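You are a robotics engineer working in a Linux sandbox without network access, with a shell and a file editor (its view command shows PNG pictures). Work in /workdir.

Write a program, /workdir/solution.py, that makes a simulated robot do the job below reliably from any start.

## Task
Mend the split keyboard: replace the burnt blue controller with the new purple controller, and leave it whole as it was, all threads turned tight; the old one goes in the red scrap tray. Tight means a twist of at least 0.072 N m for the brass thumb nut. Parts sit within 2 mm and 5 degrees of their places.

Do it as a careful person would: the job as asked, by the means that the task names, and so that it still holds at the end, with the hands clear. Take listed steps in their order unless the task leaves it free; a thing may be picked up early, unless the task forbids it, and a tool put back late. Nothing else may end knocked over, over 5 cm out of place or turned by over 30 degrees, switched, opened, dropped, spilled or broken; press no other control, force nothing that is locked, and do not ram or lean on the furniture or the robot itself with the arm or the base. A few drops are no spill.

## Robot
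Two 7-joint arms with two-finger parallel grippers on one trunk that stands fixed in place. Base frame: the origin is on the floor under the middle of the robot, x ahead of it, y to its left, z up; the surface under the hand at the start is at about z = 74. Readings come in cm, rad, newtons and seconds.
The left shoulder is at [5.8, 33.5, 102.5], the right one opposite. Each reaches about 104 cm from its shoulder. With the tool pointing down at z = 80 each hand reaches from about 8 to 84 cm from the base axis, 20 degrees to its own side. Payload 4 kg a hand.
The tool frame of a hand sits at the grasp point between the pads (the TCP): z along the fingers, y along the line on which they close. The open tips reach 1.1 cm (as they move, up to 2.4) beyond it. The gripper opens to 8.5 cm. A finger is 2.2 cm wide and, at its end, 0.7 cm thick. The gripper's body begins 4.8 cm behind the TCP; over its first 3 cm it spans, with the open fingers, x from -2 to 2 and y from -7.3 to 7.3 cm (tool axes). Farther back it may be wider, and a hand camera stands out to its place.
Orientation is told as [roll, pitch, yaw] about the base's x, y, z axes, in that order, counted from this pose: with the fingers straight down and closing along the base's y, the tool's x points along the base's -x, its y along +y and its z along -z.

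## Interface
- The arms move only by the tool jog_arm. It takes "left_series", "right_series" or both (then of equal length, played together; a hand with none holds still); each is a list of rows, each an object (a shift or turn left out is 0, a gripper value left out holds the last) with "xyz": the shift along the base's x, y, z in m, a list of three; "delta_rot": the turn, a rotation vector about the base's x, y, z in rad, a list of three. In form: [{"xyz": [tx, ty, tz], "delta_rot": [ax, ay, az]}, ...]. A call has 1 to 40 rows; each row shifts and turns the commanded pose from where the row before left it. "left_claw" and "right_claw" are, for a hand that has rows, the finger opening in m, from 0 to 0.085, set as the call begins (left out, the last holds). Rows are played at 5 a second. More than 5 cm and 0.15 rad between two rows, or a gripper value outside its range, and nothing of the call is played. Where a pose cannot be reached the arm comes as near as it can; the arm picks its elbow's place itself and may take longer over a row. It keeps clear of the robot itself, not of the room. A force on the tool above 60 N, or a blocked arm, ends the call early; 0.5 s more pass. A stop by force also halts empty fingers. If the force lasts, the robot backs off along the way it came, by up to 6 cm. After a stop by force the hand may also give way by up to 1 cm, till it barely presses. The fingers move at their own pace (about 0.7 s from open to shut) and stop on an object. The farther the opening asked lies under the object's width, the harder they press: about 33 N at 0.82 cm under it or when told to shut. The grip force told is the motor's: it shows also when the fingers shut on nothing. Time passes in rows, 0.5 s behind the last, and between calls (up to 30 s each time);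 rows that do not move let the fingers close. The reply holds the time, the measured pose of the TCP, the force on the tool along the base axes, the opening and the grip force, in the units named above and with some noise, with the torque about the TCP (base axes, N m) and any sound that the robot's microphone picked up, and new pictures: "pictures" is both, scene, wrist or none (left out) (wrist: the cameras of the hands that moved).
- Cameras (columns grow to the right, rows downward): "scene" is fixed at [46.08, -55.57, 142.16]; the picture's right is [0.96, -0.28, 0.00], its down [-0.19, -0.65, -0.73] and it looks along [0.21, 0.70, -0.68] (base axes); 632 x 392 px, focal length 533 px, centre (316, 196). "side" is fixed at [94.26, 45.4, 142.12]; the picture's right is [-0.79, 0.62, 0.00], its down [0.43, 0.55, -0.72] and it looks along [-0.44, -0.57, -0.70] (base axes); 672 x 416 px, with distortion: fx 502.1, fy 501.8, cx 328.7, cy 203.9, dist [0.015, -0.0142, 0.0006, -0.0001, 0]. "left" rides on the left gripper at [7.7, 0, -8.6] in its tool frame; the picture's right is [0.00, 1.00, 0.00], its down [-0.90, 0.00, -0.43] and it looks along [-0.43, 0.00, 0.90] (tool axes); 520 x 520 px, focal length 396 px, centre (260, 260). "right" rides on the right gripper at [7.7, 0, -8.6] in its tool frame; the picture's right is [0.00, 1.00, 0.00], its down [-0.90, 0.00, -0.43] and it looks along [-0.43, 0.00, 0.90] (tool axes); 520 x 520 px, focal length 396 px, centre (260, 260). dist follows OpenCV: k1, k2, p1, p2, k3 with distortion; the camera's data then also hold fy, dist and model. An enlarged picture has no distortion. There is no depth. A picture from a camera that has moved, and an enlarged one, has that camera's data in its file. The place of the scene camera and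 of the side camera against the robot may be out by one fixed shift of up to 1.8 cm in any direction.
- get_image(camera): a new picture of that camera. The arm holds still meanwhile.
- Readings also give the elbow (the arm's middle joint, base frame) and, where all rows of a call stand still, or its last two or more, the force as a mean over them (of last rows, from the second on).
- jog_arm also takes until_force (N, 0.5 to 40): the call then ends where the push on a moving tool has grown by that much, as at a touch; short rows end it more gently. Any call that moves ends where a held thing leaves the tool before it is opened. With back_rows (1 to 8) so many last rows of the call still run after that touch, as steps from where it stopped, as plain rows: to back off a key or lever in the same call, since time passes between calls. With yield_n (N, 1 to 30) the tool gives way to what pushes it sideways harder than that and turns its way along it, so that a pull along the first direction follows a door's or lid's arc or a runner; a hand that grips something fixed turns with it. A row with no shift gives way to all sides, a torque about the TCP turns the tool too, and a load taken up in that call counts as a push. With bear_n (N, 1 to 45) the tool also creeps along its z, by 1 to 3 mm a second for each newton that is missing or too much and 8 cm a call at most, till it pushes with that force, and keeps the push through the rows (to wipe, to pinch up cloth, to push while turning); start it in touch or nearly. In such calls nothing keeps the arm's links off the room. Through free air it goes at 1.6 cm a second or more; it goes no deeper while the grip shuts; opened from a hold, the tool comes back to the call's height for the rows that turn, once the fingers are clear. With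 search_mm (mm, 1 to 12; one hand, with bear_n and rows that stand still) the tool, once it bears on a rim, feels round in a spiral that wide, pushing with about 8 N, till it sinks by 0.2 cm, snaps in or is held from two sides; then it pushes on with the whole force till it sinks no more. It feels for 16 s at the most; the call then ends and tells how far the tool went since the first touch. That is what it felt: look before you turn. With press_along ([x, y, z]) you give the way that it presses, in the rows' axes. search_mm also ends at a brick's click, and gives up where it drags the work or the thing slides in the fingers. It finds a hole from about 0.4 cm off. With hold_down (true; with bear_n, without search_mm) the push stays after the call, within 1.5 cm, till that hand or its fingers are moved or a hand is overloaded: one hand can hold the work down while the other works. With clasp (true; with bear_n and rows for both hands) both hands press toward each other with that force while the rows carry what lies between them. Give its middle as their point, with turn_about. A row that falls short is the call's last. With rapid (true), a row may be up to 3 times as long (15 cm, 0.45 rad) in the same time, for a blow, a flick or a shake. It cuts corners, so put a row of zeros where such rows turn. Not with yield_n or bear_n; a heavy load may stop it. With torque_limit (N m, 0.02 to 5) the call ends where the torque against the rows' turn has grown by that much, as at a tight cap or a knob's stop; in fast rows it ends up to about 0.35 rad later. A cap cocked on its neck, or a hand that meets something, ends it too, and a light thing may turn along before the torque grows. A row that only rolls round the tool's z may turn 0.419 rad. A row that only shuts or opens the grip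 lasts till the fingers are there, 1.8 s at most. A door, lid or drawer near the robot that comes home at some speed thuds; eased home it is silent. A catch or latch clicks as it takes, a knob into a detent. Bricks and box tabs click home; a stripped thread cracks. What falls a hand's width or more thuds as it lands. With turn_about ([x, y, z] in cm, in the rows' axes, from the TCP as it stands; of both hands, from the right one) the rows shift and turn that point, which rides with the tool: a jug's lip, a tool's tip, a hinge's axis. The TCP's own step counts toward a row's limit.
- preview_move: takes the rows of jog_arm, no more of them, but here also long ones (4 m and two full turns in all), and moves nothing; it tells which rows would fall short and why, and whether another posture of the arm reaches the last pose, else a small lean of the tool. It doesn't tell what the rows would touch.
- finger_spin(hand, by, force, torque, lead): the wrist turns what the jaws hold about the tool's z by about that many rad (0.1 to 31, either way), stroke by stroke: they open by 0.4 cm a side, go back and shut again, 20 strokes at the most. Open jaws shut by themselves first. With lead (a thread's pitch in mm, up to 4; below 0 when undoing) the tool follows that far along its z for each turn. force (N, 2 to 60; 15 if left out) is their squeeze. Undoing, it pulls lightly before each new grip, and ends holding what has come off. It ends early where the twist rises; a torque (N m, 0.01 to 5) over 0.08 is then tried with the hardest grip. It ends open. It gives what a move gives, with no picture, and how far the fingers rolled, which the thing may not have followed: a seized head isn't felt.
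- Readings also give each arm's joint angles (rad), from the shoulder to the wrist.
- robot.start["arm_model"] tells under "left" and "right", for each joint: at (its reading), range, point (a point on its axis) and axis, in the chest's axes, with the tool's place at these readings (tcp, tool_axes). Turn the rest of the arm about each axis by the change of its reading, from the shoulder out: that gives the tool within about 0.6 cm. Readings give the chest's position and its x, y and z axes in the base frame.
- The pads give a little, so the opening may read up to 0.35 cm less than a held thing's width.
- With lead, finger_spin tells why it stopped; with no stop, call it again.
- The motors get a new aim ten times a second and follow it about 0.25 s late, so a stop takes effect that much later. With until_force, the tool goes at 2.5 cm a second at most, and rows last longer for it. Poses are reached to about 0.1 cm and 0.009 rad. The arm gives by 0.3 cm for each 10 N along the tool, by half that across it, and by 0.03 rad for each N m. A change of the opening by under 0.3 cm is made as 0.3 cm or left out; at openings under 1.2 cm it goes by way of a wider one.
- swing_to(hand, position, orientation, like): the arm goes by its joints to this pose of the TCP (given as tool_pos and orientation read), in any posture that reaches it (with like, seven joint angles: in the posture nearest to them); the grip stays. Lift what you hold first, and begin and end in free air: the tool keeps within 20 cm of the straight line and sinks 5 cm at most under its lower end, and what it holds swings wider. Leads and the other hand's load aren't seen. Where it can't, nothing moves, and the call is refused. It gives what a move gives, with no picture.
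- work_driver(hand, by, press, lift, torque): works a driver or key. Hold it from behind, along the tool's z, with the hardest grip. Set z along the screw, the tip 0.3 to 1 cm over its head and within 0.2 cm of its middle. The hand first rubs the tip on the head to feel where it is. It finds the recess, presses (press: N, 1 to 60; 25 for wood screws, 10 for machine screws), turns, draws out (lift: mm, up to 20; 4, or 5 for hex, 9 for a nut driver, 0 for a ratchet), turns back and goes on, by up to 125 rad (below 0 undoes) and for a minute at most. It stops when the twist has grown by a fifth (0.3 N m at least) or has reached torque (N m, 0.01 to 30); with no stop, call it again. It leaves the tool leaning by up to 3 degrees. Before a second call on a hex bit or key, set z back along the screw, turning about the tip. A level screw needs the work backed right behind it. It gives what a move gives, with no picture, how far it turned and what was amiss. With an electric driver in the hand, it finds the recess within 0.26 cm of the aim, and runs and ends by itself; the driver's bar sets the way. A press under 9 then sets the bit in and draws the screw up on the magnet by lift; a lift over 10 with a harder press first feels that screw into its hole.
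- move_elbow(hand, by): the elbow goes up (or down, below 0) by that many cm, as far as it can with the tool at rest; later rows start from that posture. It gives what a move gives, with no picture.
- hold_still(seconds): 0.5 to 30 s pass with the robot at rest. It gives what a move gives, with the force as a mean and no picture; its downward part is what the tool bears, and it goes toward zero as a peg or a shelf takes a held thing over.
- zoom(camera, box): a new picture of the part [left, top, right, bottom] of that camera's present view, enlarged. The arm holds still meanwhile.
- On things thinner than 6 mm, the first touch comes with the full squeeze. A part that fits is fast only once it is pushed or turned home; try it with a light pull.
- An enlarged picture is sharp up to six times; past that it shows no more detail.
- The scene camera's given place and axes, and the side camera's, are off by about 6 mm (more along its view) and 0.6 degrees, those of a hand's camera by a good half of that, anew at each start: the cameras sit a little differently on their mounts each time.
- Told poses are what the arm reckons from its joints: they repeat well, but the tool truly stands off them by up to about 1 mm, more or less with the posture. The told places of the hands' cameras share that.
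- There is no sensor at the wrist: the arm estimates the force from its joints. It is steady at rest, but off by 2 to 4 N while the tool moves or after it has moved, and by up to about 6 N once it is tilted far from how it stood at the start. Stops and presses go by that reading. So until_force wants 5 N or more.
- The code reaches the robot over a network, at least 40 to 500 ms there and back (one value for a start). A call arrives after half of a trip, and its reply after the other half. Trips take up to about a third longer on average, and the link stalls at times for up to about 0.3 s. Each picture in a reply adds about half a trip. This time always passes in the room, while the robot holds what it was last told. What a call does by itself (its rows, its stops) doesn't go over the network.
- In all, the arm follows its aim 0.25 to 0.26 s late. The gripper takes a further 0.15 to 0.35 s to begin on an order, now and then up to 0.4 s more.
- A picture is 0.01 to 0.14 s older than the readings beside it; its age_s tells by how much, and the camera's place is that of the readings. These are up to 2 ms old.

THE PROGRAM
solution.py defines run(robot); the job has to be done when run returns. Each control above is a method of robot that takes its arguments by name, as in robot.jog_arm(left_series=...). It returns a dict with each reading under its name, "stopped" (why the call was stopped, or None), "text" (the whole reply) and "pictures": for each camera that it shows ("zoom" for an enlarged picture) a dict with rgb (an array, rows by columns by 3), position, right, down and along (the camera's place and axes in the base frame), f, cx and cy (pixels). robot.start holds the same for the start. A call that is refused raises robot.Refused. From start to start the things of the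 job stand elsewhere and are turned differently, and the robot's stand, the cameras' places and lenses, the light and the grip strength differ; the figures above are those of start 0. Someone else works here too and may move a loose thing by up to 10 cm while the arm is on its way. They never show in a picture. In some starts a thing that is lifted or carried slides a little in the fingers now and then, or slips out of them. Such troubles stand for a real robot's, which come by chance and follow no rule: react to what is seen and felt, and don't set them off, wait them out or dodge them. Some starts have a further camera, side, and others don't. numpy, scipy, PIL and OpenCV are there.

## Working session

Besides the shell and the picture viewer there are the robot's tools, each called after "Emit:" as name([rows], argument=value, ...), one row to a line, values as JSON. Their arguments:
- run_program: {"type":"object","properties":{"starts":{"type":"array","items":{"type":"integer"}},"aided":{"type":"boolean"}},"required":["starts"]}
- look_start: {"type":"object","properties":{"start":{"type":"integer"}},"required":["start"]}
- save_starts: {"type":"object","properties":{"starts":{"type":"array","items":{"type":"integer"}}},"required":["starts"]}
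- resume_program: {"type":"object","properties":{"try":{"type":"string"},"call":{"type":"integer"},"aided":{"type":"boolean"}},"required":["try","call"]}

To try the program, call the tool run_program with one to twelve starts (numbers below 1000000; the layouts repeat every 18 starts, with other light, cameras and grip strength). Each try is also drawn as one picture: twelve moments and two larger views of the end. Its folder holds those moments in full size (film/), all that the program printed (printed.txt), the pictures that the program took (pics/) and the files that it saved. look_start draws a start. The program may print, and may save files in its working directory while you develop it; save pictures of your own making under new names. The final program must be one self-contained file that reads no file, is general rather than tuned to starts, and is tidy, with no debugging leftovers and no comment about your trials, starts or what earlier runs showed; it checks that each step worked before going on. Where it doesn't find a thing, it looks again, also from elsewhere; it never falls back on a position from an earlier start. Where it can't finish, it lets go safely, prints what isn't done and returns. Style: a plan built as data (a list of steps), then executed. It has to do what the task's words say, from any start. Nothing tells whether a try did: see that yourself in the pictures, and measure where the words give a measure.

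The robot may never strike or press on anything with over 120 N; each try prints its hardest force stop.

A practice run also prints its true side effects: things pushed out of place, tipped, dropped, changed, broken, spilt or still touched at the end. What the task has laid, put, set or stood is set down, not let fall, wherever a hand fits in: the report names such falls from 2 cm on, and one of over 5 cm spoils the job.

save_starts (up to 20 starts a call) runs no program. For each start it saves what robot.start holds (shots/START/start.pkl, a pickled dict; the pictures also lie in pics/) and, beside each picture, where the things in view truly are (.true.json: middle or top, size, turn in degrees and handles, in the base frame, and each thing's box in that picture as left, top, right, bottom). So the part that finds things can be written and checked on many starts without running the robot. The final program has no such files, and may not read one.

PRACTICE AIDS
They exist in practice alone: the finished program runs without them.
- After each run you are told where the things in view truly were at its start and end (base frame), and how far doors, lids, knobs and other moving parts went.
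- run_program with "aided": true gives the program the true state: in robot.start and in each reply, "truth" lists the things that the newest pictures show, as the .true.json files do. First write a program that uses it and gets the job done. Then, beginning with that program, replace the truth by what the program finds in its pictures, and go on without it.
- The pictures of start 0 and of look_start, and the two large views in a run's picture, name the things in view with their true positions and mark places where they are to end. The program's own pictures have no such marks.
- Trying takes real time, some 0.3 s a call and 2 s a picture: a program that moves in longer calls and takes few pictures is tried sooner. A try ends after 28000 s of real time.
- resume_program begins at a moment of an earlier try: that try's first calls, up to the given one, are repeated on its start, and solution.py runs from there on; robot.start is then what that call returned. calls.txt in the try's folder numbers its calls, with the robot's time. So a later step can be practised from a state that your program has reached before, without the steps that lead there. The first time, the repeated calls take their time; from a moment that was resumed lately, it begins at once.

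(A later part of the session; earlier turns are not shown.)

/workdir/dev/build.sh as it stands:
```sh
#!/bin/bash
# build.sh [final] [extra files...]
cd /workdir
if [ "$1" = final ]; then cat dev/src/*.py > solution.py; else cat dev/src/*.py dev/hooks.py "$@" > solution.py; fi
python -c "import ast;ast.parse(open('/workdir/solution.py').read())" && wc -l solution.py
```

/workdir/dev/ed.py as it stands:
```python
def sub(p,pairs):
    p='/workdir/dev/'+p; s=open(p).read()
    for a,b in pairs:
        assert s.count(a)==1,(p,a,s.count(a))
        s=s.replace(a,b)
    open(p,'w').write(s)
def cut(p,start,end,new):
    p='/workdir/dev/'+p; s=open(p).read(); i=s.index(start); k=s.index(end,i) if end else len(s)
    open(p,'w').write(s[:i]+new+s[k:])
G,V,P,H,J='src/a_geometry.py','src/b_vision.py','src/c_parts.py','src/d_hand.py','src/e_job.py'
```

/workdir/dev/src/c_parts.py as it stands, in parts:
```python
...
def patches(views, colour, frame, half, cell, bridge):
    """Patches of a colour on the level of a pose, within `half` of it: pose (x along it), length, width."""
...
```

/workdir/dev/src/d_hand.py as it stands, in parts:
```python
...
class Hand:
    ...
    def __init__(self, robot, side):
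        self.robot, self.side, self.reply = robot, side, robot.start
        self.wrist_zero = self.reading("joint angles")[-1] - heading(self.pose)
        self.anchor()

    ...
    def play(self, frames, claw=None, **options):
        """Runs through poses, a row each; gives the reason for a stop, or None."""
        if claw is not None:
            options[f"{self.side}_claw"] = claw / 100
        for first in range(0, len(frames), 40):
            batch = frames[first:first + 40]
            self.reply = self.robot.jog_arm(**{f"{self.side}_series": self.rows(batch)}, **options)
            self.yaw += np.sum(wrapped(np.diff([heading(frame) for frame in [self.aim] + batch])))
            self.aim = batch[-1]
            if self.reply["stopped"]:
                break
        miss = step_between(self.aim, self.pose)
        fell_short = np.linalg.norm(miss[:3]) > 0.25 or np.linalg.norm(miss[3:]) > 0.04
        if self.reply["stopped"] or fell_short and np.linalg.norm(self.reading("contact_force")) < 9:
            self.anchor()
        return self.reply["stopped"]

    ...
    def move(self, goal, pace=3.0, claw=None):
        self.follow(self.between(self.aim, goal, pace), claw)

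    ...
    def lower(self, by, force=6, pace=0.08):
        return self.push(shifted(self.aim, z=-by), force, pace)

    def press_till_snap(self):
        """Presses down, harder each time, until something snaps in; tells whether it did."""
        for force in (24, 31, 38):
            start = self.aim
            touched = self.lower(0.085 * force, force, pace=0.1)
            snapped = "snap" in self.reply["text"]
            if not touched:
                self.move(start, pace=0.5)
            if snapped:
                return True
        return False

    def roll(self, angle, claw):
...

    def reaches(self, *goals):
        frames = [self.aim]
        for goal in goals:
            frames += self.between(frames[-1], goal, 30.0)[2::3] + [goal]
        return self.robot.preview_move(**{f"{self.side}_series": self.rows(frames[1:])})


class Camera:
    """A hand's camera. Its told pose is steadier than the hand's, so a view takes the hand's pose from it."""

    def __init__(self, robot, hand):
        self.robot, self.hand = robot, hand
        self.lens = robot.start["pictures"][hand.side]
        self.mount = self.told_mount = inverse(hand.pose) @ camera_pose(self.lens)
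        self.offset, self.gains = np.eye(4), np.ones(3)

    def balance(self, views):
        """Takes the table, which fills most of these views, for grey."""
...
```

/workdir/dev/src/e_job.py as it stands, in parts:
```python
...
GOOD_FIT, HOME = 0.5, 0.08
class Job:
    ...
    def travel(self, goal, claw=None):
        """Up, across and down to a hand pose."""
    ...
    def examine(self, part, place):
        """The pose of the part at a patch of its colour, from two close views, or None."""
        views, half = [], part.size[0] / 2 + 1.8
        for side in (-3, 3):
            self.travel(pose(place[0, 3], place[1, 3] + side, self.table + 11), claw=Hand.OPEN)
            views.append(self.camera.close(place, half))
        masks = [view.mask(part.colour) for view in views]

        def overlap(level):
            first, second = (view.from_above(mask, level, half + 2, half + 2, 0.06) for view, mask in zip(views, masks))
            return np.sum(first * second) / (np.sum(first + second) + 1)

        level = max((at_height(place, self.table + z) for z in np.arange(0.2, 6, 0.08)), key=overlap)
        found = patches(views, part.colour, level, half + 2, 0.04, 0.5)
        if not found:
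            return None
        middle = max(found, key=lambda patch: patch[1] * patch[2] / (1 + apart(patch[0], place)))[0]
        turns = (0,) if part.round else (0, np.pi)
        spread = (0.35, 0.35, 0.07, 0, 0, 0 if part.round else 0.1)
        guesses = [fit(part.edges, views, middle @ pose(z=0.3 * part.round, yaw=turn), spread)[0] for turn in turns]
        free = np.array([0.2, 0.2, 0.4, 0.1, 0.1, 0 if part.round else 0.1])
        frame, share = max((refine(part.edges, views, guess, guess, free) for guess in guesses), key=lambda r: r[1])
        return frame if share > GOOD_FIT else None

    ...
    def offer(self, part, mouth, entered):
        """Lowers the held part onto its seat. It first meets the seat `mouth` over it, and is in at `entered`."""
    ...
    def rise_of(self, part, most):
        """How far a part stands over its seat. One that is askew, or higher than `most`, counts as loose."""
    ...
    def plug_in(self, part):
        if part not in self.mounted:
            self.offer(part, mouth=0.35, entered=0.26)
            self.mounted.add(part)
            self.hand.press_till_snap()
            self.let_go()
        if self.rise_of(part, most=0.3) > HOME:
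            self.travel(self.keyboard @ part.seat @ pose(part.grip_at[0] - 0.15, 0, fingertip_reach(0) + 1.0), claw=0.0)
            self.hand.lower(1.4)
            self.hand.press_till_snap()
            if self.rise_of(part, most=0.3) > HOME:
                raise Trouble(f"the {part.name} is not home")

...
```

View /workdir/runs/020_start7/film.png

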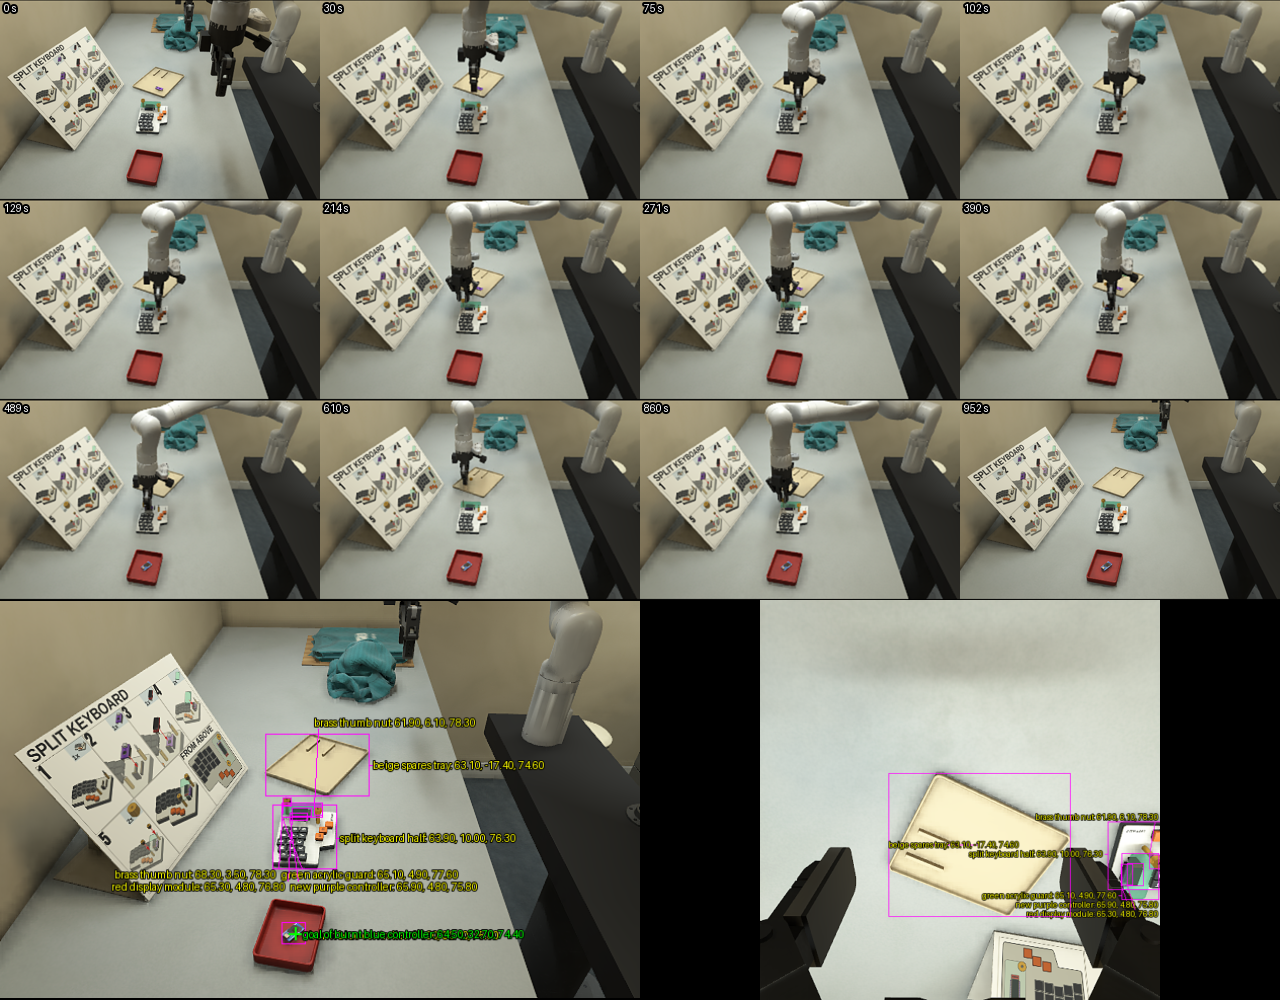

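```bash
cd /workdir && cat > /tmp/e.py <<'EOF'
exec(open('/workdir/dev/ed.py').read())
sub(H,[
("""        self.robot, self.side, self.reply = robot, side, robot.start
""","""        self.robot, self.side, self.reply, self.snapped = robot, side, robot.start, False
"""),
("""            self.aim = batch[-1]
""","""            self.aim = batch[-1]
            self.snapped |= "snap" in self.reply["text"]
"""),
('''        """Presses down, harder each time, until something snaps in; tells whether it did."""
        for force in (24, 31, 38):
            start = self.aim
            touched = self.lower(0.085 * force, force, pace=0.1)
            snapped = "snap" in self.reply["text"]
            if not touched:
                self.move(start, pace=0.5)
            if snapped:
                return True
        return False
''','''        """Presses down, harder each time, until something is heard to snap in."""
        for force in (24, 31, 38):
            start = self.aim
            if not self.snapped and not self.lower(0.085 * force, force, pace=0.1):
                self.move(start, pace=0.5)
'''),
])
cut(H,"\n    def reaches(","\n\nclass Camera","")
sub(J,[
("spread = (0.35, 0.35, 0.07, 0, 0, 0 if part.round else 0.1)","spread = (0.17 * part.size[0] + 0.1, 0.35, 0.07, 0, 0, 0 if part.round else 0.1)"),
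("found = patches(views, part.colour, level, half + 2, 0.04, 0.5)","found = patches(views, part.colour, level, half + 2, 0.04, 0.8)"),
("""        if part not in self.mounted:
            self.offer(part, mouth=0.35, entered=0.26)
""","""        if part not in self.mounted:
            self.hand.snapped = False
            self.offer(part, mouth=0.35, entered=0.26)
"""),
("""        if self.rise_of(part, most=0.3) > HOME:
            self.travel(""","""        if self.rise_of(part, most=0.3) > HOME or not self.hand.snapped:
            self.hand.snapped = False
            self.travel("""),
])
EOF
python /tmp/e.py && dev/build.sh
```

```text
1179 solution.py
```

Emit:
run_program(starts=[15,0,3,5], aided=true)

```text
start 15: the program ran to its end; ended at 976 s after 368 calls; force stops 0; side effects: none; picture: runs/021_start15/film.png
truly, at the start (base frame, cm): green acrylic guard middle [65.2, -10.2, 77.6], turned -90.0 degrees; new purple controller middle [62.1, -27.5, 75.0], turned -111.0 degrees; red display module middle [65.4, -10.2, 76.8], turned -90.0 degrees; brass thumb nut middle [68.4, -11.5, 78.3], turned -90.0 degrees; brass thumb nut middle [62.0, -8.9, 78.3], turned -90.0 degrees; burnt blue controller middle [66.0, -10.2, 75.9], turned -90.0 degrees; scrap top [60.9, 15.5, 74.4], turned -76.0 degrees; beige spares tray middle [63.2, -34.4, 74.6], turned -111.0 degrees; red scrap tray middle [60.9, 15.5, 75.1], turned -76.0 degrees; split keyboard half middle [64.0, -5.0, 76.3], turned -90.0 degrees; yellow duster middle [64.3, 45.6, 76.7], its own corners [[66.1, 41.4, 74.5], [75.8, 45.3, 74.5], [68.3, 39.2, 74.5], [53.0, 46.2, 74.1]], 25% lying open
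truly, at the end (base frame, cm): green acrylic guard middle [65.2, -10.1, 77.6], turned -90.0 degrees; new purple controller middle [66.0, -10.2, 75.9], turned -90.0 degrees; red display module middle [65.4, -10.2, 76.8], turned -90.0 degrees; brass thumb nut middle [68.4, -11.5, 78.3], turned -117.0 degrees; brass thumb nut middle [62.0, -8.9, 78.3], turned -119.0 degrees; burnt blue controller middle [60.4, 15.0, 75.0], turned -49.0 degrees; scrap top [60.9, 15.5, 74.4], turned -76.0 degrees; beige spares tray middle [63.2, -34.4, 74.6], turned -111.0 degrees; split keyboard half middle [64.0, -5.0, 76.3], turned -90.0 degrees
The keyboard is mended.

start 0: the program ran to its end; ended at 962 s after 366 calls; force stops 0; side effects: none; picture: runs/021_start0/film.png
truly, at the start (base frame, cm): green acrylic guard middle [65.2, -5.2, 77.6], turned -90.0 degrees; new purple controller middle [64.1, -19.3, 75.0], turned -95.0 degrees; red display module middle [65.4, -5.2, 76.8], turned -90.0 degrees; brass thumb nut middle [68.4, -6.5, 78.3], turned -90.0 degrees; brass thumb nut middle [62.0, -3.9, 78.3], turned -90.0 degrees; burnt blue controller middle [66.0, -5.2, 75.9], turned -90.0 degrees; scrap top [60.5, 18.2, 74.4], turned -58.0 degrees; beige spares tray middle [67.1, -25.6, 74.6], turned -95.0 degrees; red scrap tray middle [60.5, 18.2, 75.1], turned -58.0 degrees; split keyboard half middle [64.0, 0.0, 76.3], turned -90.0 degrees
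truly, at the end (base frame, cm): green acrylic guard middle [65.4, -5.3, 77.6], turned -90.0 degrees; new purple controller middle [66.2, -5.3, 75.8], turned -89.0 degrees; red display module middle [65.6, -5.3, 76.8], turned -89.0 degrees; brass thumb nut middle [68.6, -6.6, 78.3], turned -105.0 degrees; brass thumb nut middle [62.1, -4.1, 78.3], turned -102.0 degrees; burnt blue controller middle [59.9, 17.7, 75.0], turned -46.0 degrees; scrap top [60.5, 18.2, 74.4], turned -58.0 degrees; beige spares tray middle [67.1, -25.6, 74.6], turned -95.0 degrees; split keyboard half middle [64.1, -0.1, 76.3], turned -89.0 degrees
The keyboard is mended.

start 3: the program ran to its end; ended at 1016 s after 368 calls; force stops 0; side effects: none; picture: runs/021_start3/film.png
truly, at the start (base frame, cm): green acrylic guard middle [60.2, -5.2, 77.6], turned -90.0 degrees; new purple controller middle [58.8, -18.7, 75.0], turned -96.0 degrees; red display module middle [60.4, -5.2, 76.8], turned -90.0 degrees; brass thumb nut middle [63.4, -6.5, 78.3], turned -90.0 degrees; brass thumb nut middle [57.0, -3.9, 78.3], turned -90.0 degrees; burnt blue controller middle [61.0, -5.2, 75.9], turned -90.0 degrees; scrap top [62.0, 19.3, 74.4], turned -69.0 degrees; red scrap tray middle [62.0, 19.3, 75.1], turned -69.0 degrees; split keyboard half middle [59.0, 0.0, 76.3], turned -90.0 degrees; beige spares tray middle [61.5, -25.0, 74.6], turned -96.0 degrees; yellow duster middle [59.3, 50.7, 76.7], its own corners [[61.0, 46.5, 74.5], [70.8, 50.3, 74.5], [63.3, 44.2, 74.5], [48.0, 51.3, 74.1]], 25% lying open; blue cloth basket middle [63.0, 51.0, 75.7], turned -90.0 degrees; split keyboard leaflet middle [90.1, 0.2, 87.3], turned -87.0 degrees
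truly, at the end (base frame, cm): green acrylic guard middle [60.2, -5.2, 77.6], turned -90.0 degrees; new purple controller middle [61.0, -5.2, 75.9], turned -90.0 degrees; red display module middle [60.4, -5.2, 76.8], turned -90.0 degrees; brass thumb nut middle [63.4, -6.5, 78.3], turned -116.0 degrees; brass thumb nut middle [57.0, -3.9, 78.3], turned -98.0 degrees; burnt blue controller middle [61.4, 18.7, 75.0], turned -46.0 degrees; scrap top [62.0, 19.4, 74.4], turned -69.0 degrees; beige spares tray middle [61.6, -25.0, 74.6], turned -96.0 degrees; split keyboard half middle [59.0, 0.0, 76.3], turned -90.0 degrees; yellow duster middle [59.3, 50.7, 76.7], its own corners [[61.0, 46.5, 74.5], [70.8, 50.3, 74.5], [63.3, 44.2, 74.5], [48.0, 51.3, 74.1]], 25% lying open
The keyboard is mended.

start 5: the program ran to its end; ended at 1044 s after 378 calls; force stops 0; side effects: none; picture: runs/021_start5/film.png
truly, at the start (base frame, cm): green acrylic guard middle [65.2, -5.2, 77.6], turned -90.0 degrees; new purple controller middle [63.1, -22.9, 75.0], turned -101.0 degrees; red display module middle [65.4, -5.2, 76.8], turned -90.0 degrees; brass thumb nut middle [68.4, -6.5, 78.3], turned -90.0 degrees; brass thumb nut middle [62.0, -3.9, 78.3], turned -90.0 degrees; burnt blue controller middle [66.0, -5.2, 75.9], turned -90.0 degrees; scrap top [58.8, 18.9, 74.4], turned -112.0 degrees; red scrap tray middle [58.8, 18.9, 75.1], turned -112.0 degrees; beige spares tray middle [65.4, -29.5, 74.6], turned -101.0 degrees; split keyboard half middle [64.0, 0.0, 76.3], turned -90.0 degrees
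truly, at the end (base frame, cm): green acrylic guard middle [65.4, -5.2, 77.6], turned -89.0 degrees; new purple controller middle [66.1, -5.2, 75.9], turned -90.0 degrees; red display module middle [65.5, -5.2, 76.8], turned -90.0 degrees; brass thumb nut middle [68.5, -6.5, 78.3], turned -104.0 degrees; brass thumb nut middle [62.1, -4.0, 78.3], turned 142.0 degrees; burnt blue controller middle [58.4, 18.6, 75.0], turned -46.0 degrees; scrap top [58.8, 19.0, 74.4], turned -112.0 degrees; beige spares tray middle [65.4, -29.5, 74.6], turned -101.0 degrees; split keyboard half middle [64.1, 0.0, 76.3], turned -90.0 degrees
plug in the new controller: the fingers missed the new controller
The keyboard is mended.
```

```bash
cd /workdir && for s in 15 0 3 5; do echo "=== $s"; grep -E "==|PRINT|HEARD|STOP|check_grip ->|seat_error|spin |push (24|31|38)" runs/021_start$s/log.txt | cut -c1-130 | sed -n '4,200p'; done | head -330
```

```text
=== 15
  56.0 #26 == take off the near thumb nut
  59.0 #29    seat_error near thumb nut -> (0.015, -0.025, 0.008)
 161.1 #52    STOP finger_spin it has come off its thread and is still held
 180.3 #52    spin -> it has come off its thread and is still held pos [61.99  -8.94  81.19   0.115 -0.229 29.794] F [0.0, -0.7, 0
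 184.3 #55    check_grip -> [-0.071 -0.015 -1.252  0.791  0.467  0.003]
 188.8 #58    check_grip -> [-0.088 -0.017 -1.231  1.05   0.424  0.002]
 199.9 #64 == take off the far thumb nut
 203.6 #67    seat_error far thumb nut -> (0.065, 0.069, 0.010)
 308.0 #90    STOP finger_spin it has come off its thread and is still held
 327.0 #90    spin -> it has come off its thread and is still held pos [ 68.29  -11.57   81.26   -0.115   0.286  20.168] F [0.5, -
 331.1 #93    check_grip -> [-0.038 -0.018 -1.297  1.281  0.346  0.004]
 335.8 #96    check_grip -> [-0.052 -0.019 -1.28   1.581  0.47   0.007]
 347.1 #102 == take off the guard
 366.4 #114    check_grip -> [-0.034 -0.015 -1.535  0.804 -0.026  0.012]
 372.7 #117    check_grip -> [-0.032 -0.017 -1.538  1.061 -0.076  0.025]
 384.3 #123 == unplug the display
 398.6 #133    HEARD ['heard: pop']
 404.7 #135    check_grip -> [ 0.841 -0.01  -1.907  0.033  0.184 -0.192]
 409.9 #138    check_grip -> [ 0.833 -0.014 -1.902  0.283  0.119  0.031]
 421.5 #144 == put the burnt controller in the scrap tray
 437.0 #155    HEARD ['heard: pop']
 440.9 #156    check_grip -> [-0.074 -0.015 -1.895  0.172  0.463  0.08 ]
 446.5 #159    check_grip -> [-0.072 -0.014 -1.901  0.113  0.372  0.034]
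 457.9 #165 == plug in the new controller
 482.9 #180    check_grip -> [ 0.015 -0.014 -1.967  0.187  0.159  0.124]
 488.0 #183    check_grip -> [ 0.021 -0.015 -1.975  0.232  0.107  0.132]
 496.4 #188    seat_error new controller -> (0.057, 0.455, 0.006)
 497.7 #191    check_grip -> [ 0.019 -0.015 -1.973  0.244  0.126  0.135]
 506.4 #196    seat_error new controller -> (0.095, 0.188, 0.005)
 506.4 #197    HEARD ['heard: snap']
 510.4 #197    push 24 0.100 -> True pos [ 65.91  -10.16   78.17   -0.401   0.     -0.172] F [-2.2, -1.7, 0.6] gap 1.8/24.9 ['hear
 516.4 #202    seat_error new controller -> (0.035, -0.004, 0.016)
 516.4 #202 == plug in the display
 540.5 #217    check_grip -> [ 0.885 -0.006 -1.977 -0.145  0.447  0.306]
 546.1 #220    check_grip -> [ 0.918 -0.01  -2.011  0.093  0.299  0.291]
 555.0 #225    seat_error display -> (0.012, 0.070, 0.006)
 555.0 #226    HEARD ['heard: snap']
 559.1 #226    push 24 0.100 -> True pos [ 64.5   -10.15   79.     -0.401  -0.115  -0.115] F [-1.1, 0.2, 2.6] gap 1.41/21.3 ['hear
 564.9 #231    seat_error display -> (0.034, 0.008, 0.024)
 564.9 #231 == put the guard back
 590.2 #246    check_grip -> [-0.012 -0.015 -1.585  0.201 -0.269  0.081]
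 596.3 #249    check_grip -> [-0.015 -0.014 -1.583  0.257 -0.214  0.078]
 607.9 #254    seat_error guard -> (0.010, 0.067, 0.002)
 613.7 #259    seat_error guard -> (0.009, 0.122, 0.001)
 613.7 #259 == screw the near thumb nut tight
 637.4 #274    check_grip -> [-0.026 -0.022 -1.423  0.89   0.531  0.004]
 642.2 #277    check_grip -> [-0.04  -0.023 -1.407  1.324  0.133 -0.003]
 650.1 #282    seat_error near thumb nut -> (0.113, 0.584, 0.007)
 673.9 #290    seat_error near thumb nut -> (0.033, 0.330, 0.012)
 750.9 #308    STOP finger_spin the twist at the wrist rose to the torque asked for
 783.2 #308    spin -> the twist at the wrist rose to the torque asked for pos [ 61.92   -8.82   80.35   -0.229  -0.115 134.874] F
 790.8 #311    seat_error near thumb nut -> (0.021, -0.023, 0.010)
 790.8 #311 == screw the far thumb nut tight
 814.3 #326    check_grip -> [-0.116 -0.023 -1.361  0.601  0.658  0.004]
 819.2 #329    check_grip -> [-0.105 -0.022 -1.376  1.069  0.155 -0.004]
 828.4 #334    seat_error far thumb nut -> (0.078, 0.535, 0.002)
 851.7 #342    seat_error far thumb nut -> (0.050, 0.434, 0.021)
 957.0 #364    STOP finger_spin the twist at the wrist rose to the torque asked for
 969.0 #364    spin -> the twist at the wrist rose to the torque asked for pos [ 68.31  -11.44   80.43    0.057  -0.057 -11.001] F
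 971.1 #367    seat_error far thumb nut -> (0.049, 0.054, 0.018)
 971.1 #367 == withdraw the hand
 975.9 #368 PRINT The keyboard is mended.
=== 0
  52.8 #26 == take off the near thumb nut
  55.7 #29    seat_error near thumb nut -> (0.002, -0.062, 0.003)
 156.7 #52    STOP finger_spin it has come off its thread and is still held
 175.8 #52    spin -> it has come off its thread and is still held pos [61.99  -4.    81.33  -0.229 -0.172 29.507] F [0.6, -0.5, -
 179.9 #55    check_grip -> [-0.05   0.004 -1.403  0.143  0.527  0.001]
 183.9 #58    check_grip -> [-0.039  0.004 -1.418  0.033  0.583  0.001]
 194.2 #64 == take off the far thumb nut
 197.0 #67    seat_error far thumb nut -> (0.004, 0.019, 0.002)
 301.8 #90    STOP finger_spin it has come off its thread and is still held
 321.2 #90    spin -> it has come off its thread and is still held pos [68.57  -6.54  81.33   0.172 -0.172 19.824] F [-1.2, 0.3, -
 325.1 #93    check_grip -> [-0.121  0.005 -1.317  0.356  0.699  0.002]
 329.1 #96    check_grip -> [-0.135  0.004 -1.3    0.639  0.487  0.   ]
 339.8 #102 == take off the guard
 357.4 #114    check_grip -> [-0.035  0.005 -1.678 -0.288  0.126 -0.168]
 363.1 #117    check_grip -> [-0.037  0.003 -1.675 -0.375  0.173 -0.175]
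 374.1 #123 == unplug the display
 388.4 #134    HEARD ['heard: pop']
 392.3 #135    check_grip -> [ 0.715  0.001 -1.9   -0.167  0.501 -0.032]
 396.9 #138    check_grip -> [ 0.717  0.002 -1.903 -0.3    0.409 -0.001]
 408.1 #144 == put the burnt controller in the scrap tray
 420.3 #154    HEARD ['heard: pop']
 426.5 #156    check_grip -> [-0.011  0.003 -1.924  0.196 -0.14   0.096]
 431.5 #159    check_grip -> [-0.016  0.002 -1.917  0.178 -0.111  0.078]
 442.6 #165 == plug in the new controller
 465.3 #180    check_grip -> [ 0.019  0.003 -1.914 -0.222  0.467  0.214]
 469.9 #183    check_grip -> [ 0.016  0.003 -1.911 -0.26   0.509  0.173]
 478.3 #188    seat_error new controller -> (0.045, 0.120, 0.003)
 482.3 #189    push 24 0.100 -> True pos [66.04  -5.29  78.06   0.401 -0.516  0.286] F [-0.8, 0.9, -0.8] gap 1.8/27.6 []
 487.3 #190    push 31 0.100 -> True pos [66.08  -5.28  78.07   0.401 -0.516  0.286] F [-2.2, 0.4, 2.0] gap 1.8/28.0 []
 493.4 #191    push 38 0.100 -> True pos [66.09  -5.27  78.05   0.172 -0.286  0.401] F [-3.7, -0.3, 2.6] gap 1.8/27.4 []
 493.4 #192    HEARD ['heard: snap']
 499.3 #196    seat_error new controller -> (0.004, -0.045, 0.014)
 499.3 #196 == plug in the display
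 521.5 #211    check_grip -> [ 0.83  -0.    -1.939  0.002  0.493 -0.093]
 526.4 #214    check_grip -> [ 0.839  0.001 -1.946 -0.075  0.517 -0.095]
 534.6 #219    seat_error display -> (0.058, 0.103, 0.005)
 534.6 #220    HEARD ['heard: snap']
 539.1 #220    push 24 0.100 -> True pos [64.64  -5.26  78.84   0.115 -0.688  0.688] F [-0.3, 0.6, -0.4] gap 1.4/32.8 ['heard: sna
 544.7 #225    seat_error display -> (0.008, 0.007, 0.024)
 544.7 #225 == put the guard back
 567.2 #240    check_grip -> [-0.004  0.003 -1.674 -0.044  0.198  0.021]
 572.6 #243    check_grip -> [-0.005  0.003 -1.672 -0.102  0.232  0.024]
 583.2 #248    seat_error guard -> (0.046, 0.008, 0.006)
 588.8 #253    seat_error guard -> (0.054, 0.103, 0.006)
 588.8 #253 == screw the near thumb nut tight
 610.6 #268    check_grip -> [-0.149  0.004 -1.36  -0.086  0.463 -0.   ]
 614.9 #271    check_grip -> [-0.164  0.003 -1.339  0.234  0.462 -0.   ]
 622.2 #276    seat_error near thumb nut -> (0.015, 0.929, 0.006)
 623.6 #279    check_grip -> [-0.153  0.004 -1.33   0.477  1.627  0.007]
 631.2 #284    seat_error near thumb nut -> (0.088, 0.486, 0.003)
 655.2 #292    seat_error near thumb nut -> (0.006, 0.315, 0.008)
 718.3 #308    STOP finger_spin the twist at the wrist rose to the torque asked for
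 776.4 #308    spin -> the twist at the wrist rose to the torque asked for pos [  62.14    -4.02    80.25     0.63    -0.286 -154.
 782.0 #311    seat_error near thumb nut -> (0.000, -0.068, 0.006)
 782.0 #311 == screw the far thumb nut tight
 804.0 #326    check_grip -> [-0.077  0.005 -1.369  0.146  0.063  0.   ]
 808.3 #329    check_grip -> [-0.076  0.006 -1.37   0.143 -0.171 -0.001]
 816.5 #334    seat_error far thumb nut -> (0.073, 0.510, 0.005)
 839.4 #342    seat_error far thumb nut -> (0.006, 0.402, 0.015)
 934.1 #362    STOP finger_spin the twist at the wrist rose to the torque asked for
 951.5 #362    spin -> the twist at the wrist rose to the torque asked for pos [  68.55    -6.59    80.4      0.115    0.    -129.
 956.5 #365    seat_error far thumb nut -> (0.014, 0.042, 0.006)
 956.5 #365 == withdraw the hand
 961.5 #366 PRINT The keyboard is mended.
=== 3
  58.3 #26 == take off the near thumb nut
  61.5 #29    seat_error near thumb nut -> (0.006, -0.010, 0.004)
 165.3 #52    STOP finger_spin it has come off its thread and is still held
 184.7 #52    spin -> it has come off its thread and is still held pos [57.    -3.96  81.29  -0.    -0.229 39.878] F [0.3, 0.5, 0.
 189.0 #55    check_grip -> [-0.038 -0.002 -1.409  0.025  0.659  0.   ]
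 193.5 #58    check_grip -> [-0.06  -0.001 -1.382  0.341  0.744  0.   ]
 205.6 #64 == take off the far thumb nut
 209.2 #67    seat_error far thumb nut -> (0.030, 0.070, 0.004)
 316.8 #90    STOP finger_spin it has come off its thread and is still held
 336.2 #90    spin -> it has come off its thread and is still held pos [63.42  -6.55  81.34  -0.    -0.401 29.794] F [0.0, -1.0, 0
 340.4 #93    check_grip -> [-0.03  -0.002 -1.36   0.564  0.796  0.004]
 345.0 #96    check_grip -> [-0.056 -0.002 -1.327  0.633  0.981  0.006]
 357.2 #102 == take off the guard
 377.9 #114    check_grip -> [-0.034 -0.004 -1.613  1.477 -0.863 -0.334]
 383.9 #117    check_grip -> [-0.035 -0.007 -1.613  1.847 -0.902 -0.319]
 396.8 #123 == unplug the display
 411.6 #133    HEARD ['heard: pop']
 417.8 #135    check_grip -> [ 0.77  -0.001 -1.916  0.083  0.49   0.031]
 423.0 #138    check_grip -> [ 0.781 -0.002 -1.932  0.14   0.18   0.014]
 435.4 #144 == put the burnt controller in the scrap tray
 449.9 #154    HEARD ['heard: pop']
 456.6 #156    check_grip -> [-0.055 -0.003 -1.873 -0.095  0.129 -0.066]
 462.3 #159    check_grip -> [-0.053 -0.002 -1.874 -0.119  0.222 -0.066]
 474.9 #165 == plug in the new controller
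 501.4 #180    check_grip -> [ 0.04  -0.002 -2.063 -0.153  0.294 -0.45 ]
 506.4 #183    check_grip -> [ 0.038 -0.001 -2.062 -0.216  0.318 -0.39 ]
 516.2 #188    seat_error new controller -> (0.058, 0.169, 0.004)
 516.2 #189    HEARD ['heard: snap']
 520.2 #189    push 24 0.100 -> True pos [60.96  -5.19  78.24   0.229 -0.286  0.516] F [-0.4, -2.5, -0.9] gap 1.8/23.8 ['heard: sn
 526.5 #194    seat_error new controller -> (0.011, 0.009, 0.014)
 526.5 #194 == plug in the display
 552.4 #209    check_grip -> [ 0.806  0.001 -1.889  0.181  0.639  0.257]
 558.0 #212    check_grip -> [ 0.849 -0.004 -1.941  0.189  0.348  0.148]
 567.0 #217    seat_error display -> (0.055, 0.357, 0.003)
 568.4 #220    check_grip -> [ 0.818 -0.002 -1.906  0.168  0.551  0.002]
 578.2 #225    seat_error display -> (0.049, 0.150, 0.007)
 578.2 #226    HEARD ['heard: snap']
 582.5 #226    push 24 0.100 -> True pos [59.59  -5.16  78.91  -0.057 -0.573  0.516] F [0.4, 0.0, 2.4] gap 1.39/20.8 ['heard: snap
 588.7 #231    seat_error display -> (0.004, 0.055, 0.027)
 588.7 #231 == put the guard back
 615.5 #246    check_grip -> [-0.055 -0.004 -1.699  0.126 -0.065 -0.148]
 621.6 #249    check_grip -> [-0.056 -0.004 -1.697  0.149  0.001 -0.145]
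 634.1 #254    seat_error guard -> (0.005, 0.013, 0.004)
 640.4 #259    seat_error guard -> (0.019, 0.146, 0.003)
 640.4 #259 == screw the near thumb nut tight
 665.8 #274    check_grip -> [-0.    -0.001 -1.482 -0.002 -0.035 -0.   ]
 670.5 #277    check_grip -> [-0.02  -0.001 -1.456  0.424 -0.02   0.   ]
 680.1 #282    seat_error near thumb nut -> (0.090, 0.544, 0.002)
 704.3 #290    seat_error near thumb nut -> (0.006, 0.347, 0.012)
 782.0 #308    STOP finger_spin the twist at the wrist rose to the torque asked for
 815.7 #308    spin -> the twist at the wrist rose to the torque asked for pos [ 57.05   -3.89   80.33    0.229  -0.286 126.853] F
 823.5 #311    seat_error near thumb nut -> (0.005, -0.016, 0.007)
 823.5 #311 == screw the far thumb nut tight
 849.6 #326    check_grip -> [-0.033 -0.002 -1.447 -0.315  0.614 -0.002]
 854.3 #329    check_grip -> [-0.037 -0.002 -1.442 -0.363  0.301  0.   ]
 864.2 #334    seat_error far thumb nut -> (0.071, 0.498, 0.001)
 888.9 #342    seat_error far thumb nut -> (0.032, 0.447, 0.016)
 996.4 #364    STOP finger_spin the twist at the wrist rose to the torque asked for
1008.2 #364    spin -> the twist at the wrist rose to the torque asked for pos [ 63.4    -6.51   80.44   -0.115   0.115 -11.287] F
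1010.4 #367    seat_error far thumb nut -> (0.040, 0.073, 0.013)
1010.4 #367 == withdraw the hand
1015.8 #368 PRINT The keyboard is mended.
=== 5
  56.4 #26 == take off the near thumb nut
  59.2 #29    seat_error near thumb nut -> (0.026, -0.056, 0.006)
 161.7 #52    STOP finger_spin it has come off its thread and is still held
 180.6 #52    spin -> it has come off its thread and is still held pos [62.1   -3.94  81.27  -0.115  0.286 29.908] F [0.1, 0.0, -2
 184.6 #55    check_grip -> [-0.149 -0.021 -1.388  0.75   0.915  0.006]
 189.1 #58    check_grip -> [-0.164 -0.021 -1.369  1.261  0.8    0.004]
 199.8 #64 == take off the far thumb nut
 203.2 #67    seat_error far thumb nut -> (0.042, 0.012, 0.005)
 309.7 #90    STOP finger_spin it has come off its thread and is still held
 329.1 #90    spin -> it has come off its thread and is still held pos [68.51  -6.52  81.27   0.    -0.057 20.225] F [0.6, -0.5, -
 333.1 #93    check_grip -> [-0.094 -0.02  -1.379  0.413  0.849  0.003]
 337.6 #96    check_grip -> [-0.089 -0.021 -1.386 -0.052  0.778  0.003]
 348.5 #102 == take off the guard
 367.3 #114    check_grip -> [-0.043 -0.023 -1.652  0.308 -0.32  -0.153]
 373.6 #117    check_grip -> [-0.04  -0.023 -1.659  0.338 -0.344 -0.138]
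 385.3 #123 == unplug the display
 400.9 #134    HEARD ['heard: pop']
 404.8 #135    check_grip -> [ 0.841 -0.022 -1.915 -0.16   0.274  0.002]
 410.1 #138    check_grip -> [ 0.837 -0.022 -1.912 -0.252  0.235 -0.003]
 421.5 #144 == put the burnt controller in the scrap tray
 436.8 #155    HEARD ['heard: pop']
 440.7 #156    check_grip -> [-0.015 -0.022 -1.917  0.231  0.113  0.036]
 446.1 #159    check_grip -> [-0.017 -0.022 -1.912  0.183  0.186 -0.001]
 457.8 #165 == plug in the new controller
 480.4 #178 PRINT plug in the new controller: the fingers missed the new controller
 480.4 #178 == freeing the hand
 485.3 #181 == plug in the new controller
 507.6 #196    check_grip -> [-0.017 -0.021 -1.996 -0.162  0.189  0.142]
 513.2 #199    check_grip -> [-0.027 -0.022 -1.983 -0.134  0.328  0.158]
 522.2 #204    seat_error new controller -> (0.093, 0.137, 0.003)
 522.2 #205    HEARD ['heard: snap']
 526.3 #205    push 24 0.100 -> True pos [66.04  -5.22  78.13   0.115 -0.286  0.516] F [-0.2, -1.0, 0.0] gap 1.81/29.2 ['heard: sn
 532.0 #210    seat_error new controller -> (0.024, -0.032, 0.014)
 532.0 #210 == plug in the display
 555.6 #225    check_grip -> [ 0.848 -0.024 -1.989  0.115  0.064  0.107]
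 561.2 #228    check_grip -> [ 0.865 -0.025 -2.006  0.172 -0.011  0.072]
 570.1 #233    seat_error display -> (0.040, 0.072, 0.003)
 570.1 #234    HEARD ['heard: snap']
 575.0 #234    push 24 0.100 -> False pos [64.75  -5.21  78.6   -0.115 -0.286  0.516] F [-6.0, -3.9, 22.3] gap 1.41/24.8 ['heard: 
 575.0 #235    HEARD ['heard: pop']
 582.6 #240    seat_error display -> (0.016, 0.099, 0.063)
 589.6 #243    HEARD ['heard: snap']
 594.2 #243    push 24 0.100 -> True pos [64.45  -5.17  79.72   0.115 -0.286 -0.115] F [-1.0, -0.7, 1.3] gap 0.0/25.0 ['heard: sna
 596.3 #246    seat_error display -> (0.034, -0.013, 0.023)
 596.3 #246 == put the guard back
 620.8 #261    check_grip -> [-0.006 -0.024 -1.71   0.05  -0.354  0.137]
 626.8 #264    check_grip -> [-0.006 -0.022 -1.71   0.144 -0.31   0.127]
 638.2 #269    seat_error guard -> (0.011, -0.010, 0.004)
 643.9 #274    seat_error guard -> (0.033, 0.082, 0.006)
 643.9 #274 == screw the near thumb nut tight
 666.8 #289    check_grip -> [-0.105 -0.016 -1.361 -1.284  1.113 -0.013]
 671.6 #292    check_grip -> [-0.073 -0.015 -1.403 -1.42   0.484  0.002]
 680.0 #297    seat_error near thumb nut -> (0.141, 0.537, 0.002)
 703.4 #305    seat_error near thumb nut -> (0.019, 0.315, 0.016)
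 829.7 #321    spin ->  pos [61.98  -3.9   80.29  -0.401 -0.229 64.4  ] F [1.1, 0.2, 0.9] gap 2.44/0.1 ['fingers rolled: 14.591']
 829.7 #322    STOP finger_spin the twist at the wrist rose to the torque asked for
 850.0 #322    spin -> the twist at the wrist rose to the torque asked for pos [  62.04    -3.94    80.32     0.286    0.115 -116.
 854.7 #325    seat_error near thumb nut -> (0.020, -0.074, 0.009)
 854.7 #325 == screw the far thumb nut tight
 878.1 #340    check_grip -> [-0.061 -0.026 -1.468  0.679  0.904  0.005]
 882.9 #343    check_grip -> [-0.048 -0.026 -1.484  0.641  0.456  0.   ]
 891.6 #348    seat_error far thumb nut -> (0.093, 0.466, 0.005)
 915.5 #356    seat_error far thumb nut -> (0.049, 0.373, 0.016)
 998.6 #374    STOP finger_spin the twist at the wrist rose to the torque asked for
1031.5 #374    spin -> the twist at the wrist rose to the torque asked for pos [ 68.5    -6.48   80.43   -0.115   0.286 120.493] F
1039.2 #377    seat_error far thumb nut -> (0.034, 0.006, 0.004)
1039.2 #377 == withdraw the hand
1044.3 #378 PRINT The keyboard is mended.
```

```bash
cd /workdir && awk '$2>="#165" && $2<="#182" && length($2)==4' runs/021_start5/log.txt | cut -c1-190; echo; awk '$2>="#297" && $2<="#326" && length($2)==4' runs/021_start5/log.txt | cut -c1-190
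```

```text
 457.8 #165 == plug in the new controller
 468.1 #171    fit 56 examine share 0.93 d [-0.003  0.008  0.032  0.     0.    -0.013]
 468.1 #171    fit 57 examine share 0.88 d [ 0.003 -0.008  0.033 -0.    -0.    -0.013]
 468.1 #171    examine new controller -> [ 63.106 -22.93   75.228   0.302   0.152 -11.141]
 468.1 #171    locate new controller -> [ 63.106 -22.93   75.228   0.302   0.152 -11.141]
 468.1 #172       TRUE new purple contr [60.9, -26.0, 75.0] -96.0 0
 478.1 #177    push -> False pos [ 63.06  -22.94   77.13    0.115   0.115 -10.886] F [1.6, 0.8, 0.2] gap 3.0/0.1 []
 480.4 #178 PRINT plug in the new controller: the fingers missed the new controller
 480.4 #178 == freeing the hand
 485.3 #181    lift 3.000 -> None pos [ 63.12  -22.94   80.18    0.     -0.286 -11.001] F [0.1, 0.5, 0.2] gap 2.0/0.0 []
 485.3 #181 == plug in the new controller

 676.8 #297       TRUE brass thumb nut [62.0, -3.9, 78.8] -85.0 0
 680.0 #297    push -> True pos [61.99  -3.96  80.82   1.318 -0.401 -0.229] F [0.5, 0.4, 1.9] gap 1.59/30.1 []
 680.0 #297    seat_error near thumb nut -> (0.141, 0.537, 0.002)
 680.0 #297    offer near thumb nut -> 0.537
 680.0 #298       TRUE brass thumb nut [62.0, -3.9, 78.7] -3.0 0
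 689.6 #299    start_thread near thumb nut -> None pos [62.09  -3.89  80.74   1.375 -0.516 73.969] F [-0.6, 0.0, 2.0] gap 1.55/29.7 []
 703.4 #304    update keyboard -> {'keyboa': [65.285, -5.196, 0.246], 'spares': [65.504, -29.451, -11.193], 'scrap ': [58.908, 19.051, -22.268]}
 703.4 #305    fit 77 sight share 0.87 d [-0.121 -0.019  0.373  0.002  0.016 -0.   ]
 703.4 #305    look_at_seat near thumb nut -> [-3.2    1.281  5.165  0.105  0.901  0.001]
 703.4 #305    seat_error near thumb nut -> (0.019, 0.315, 0.016)
 712.5 #311    push -> False pos [62.07  -3.89  80.39   0.172 -0.172 -0.115] F [1.1, 0.0, 0.8] gap 2.66/0.0 []
 714.4 #313       TRUE brass thumb nut [62.0, -3.9, 78.7] 69.0 0
 728.8 #315       TRUE brass thumb nut [62.0, -3.9, 78.6] 147.0 0
 741.3 #317       TRUE brass thumb nut [62.0, -3.9, 78.5] -140.0 0
 754.1 #319       TRUE brass thumb nut [62.0, -3.9, 78.5] -63.0 0
 766.9 #320    strokes near thumb nut -0.275 -> None pos [62.07  -3.92  80.46   0.286  0.     0.229] F [0.2, 0.1, -0.7] gap 2.48/0.1 []
 766.9 #321       TRUE green acrylic gu [65.4, -5.2, 77.6] -89.0 0
 766.9 #321       TRUE new purple contr [66.1, -5.2, 75.9] -89.0 0
 766.9 #321       TRUE red display modu [65.5, -5.2, 76.8] -90.0 0
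 766.9 #321       TRUE brass thumb nut [62.1, -3.9, 78.3] 142.0 0
 766.9 #321       TRUE split keyboard h [64.0, 0.0, 76.3] -89.0 0
 829.7 #321    spin ->  pos [61.98  -3.9   80.29  -0.401 -0.229 64.4  ] F [1.1, 0.2, 0.9] gap 2.44/0.1 ['fingers rolled: 14.591']
 829.7 #322    STOP finger_spin the twist at the wrist rose to the torque asked for
 829.7 #322       TRUE green acrylic gu [65.3, -5.2, 77.6] -90.0 0
 850.0 #322    spin -> the twist at the wrist rose to the torque asked for pos [  62.04    -3.94    80.32     0.286    0.115 -116.482] F [0.7, -0.3, -1.1] gap 2.48/0.1 ['fingers rolled: 0.01
 854.7 #324    update keyboard -> {'keyboa': [65.338, -5.216, 0.436], 'spares': [65.504, -29.451, -11.193], 'scrap ': [58.908, 19.051, -22.268]}
 854.7 #325    fit 78 sight share 0.90 d [-0.114 -0.017 -0.022  0.001  0.009 -0.   ]
 854.7 #325    look_at_seat near thumb nut -> [-3.201  1.28   4.776  0.054  0.511  0.   ]
 854.7 #325    seat_error near thumb nut -> (0.020, -0.074, 0.009)
 854.7 #325 == screw the far thumb nut tight
```

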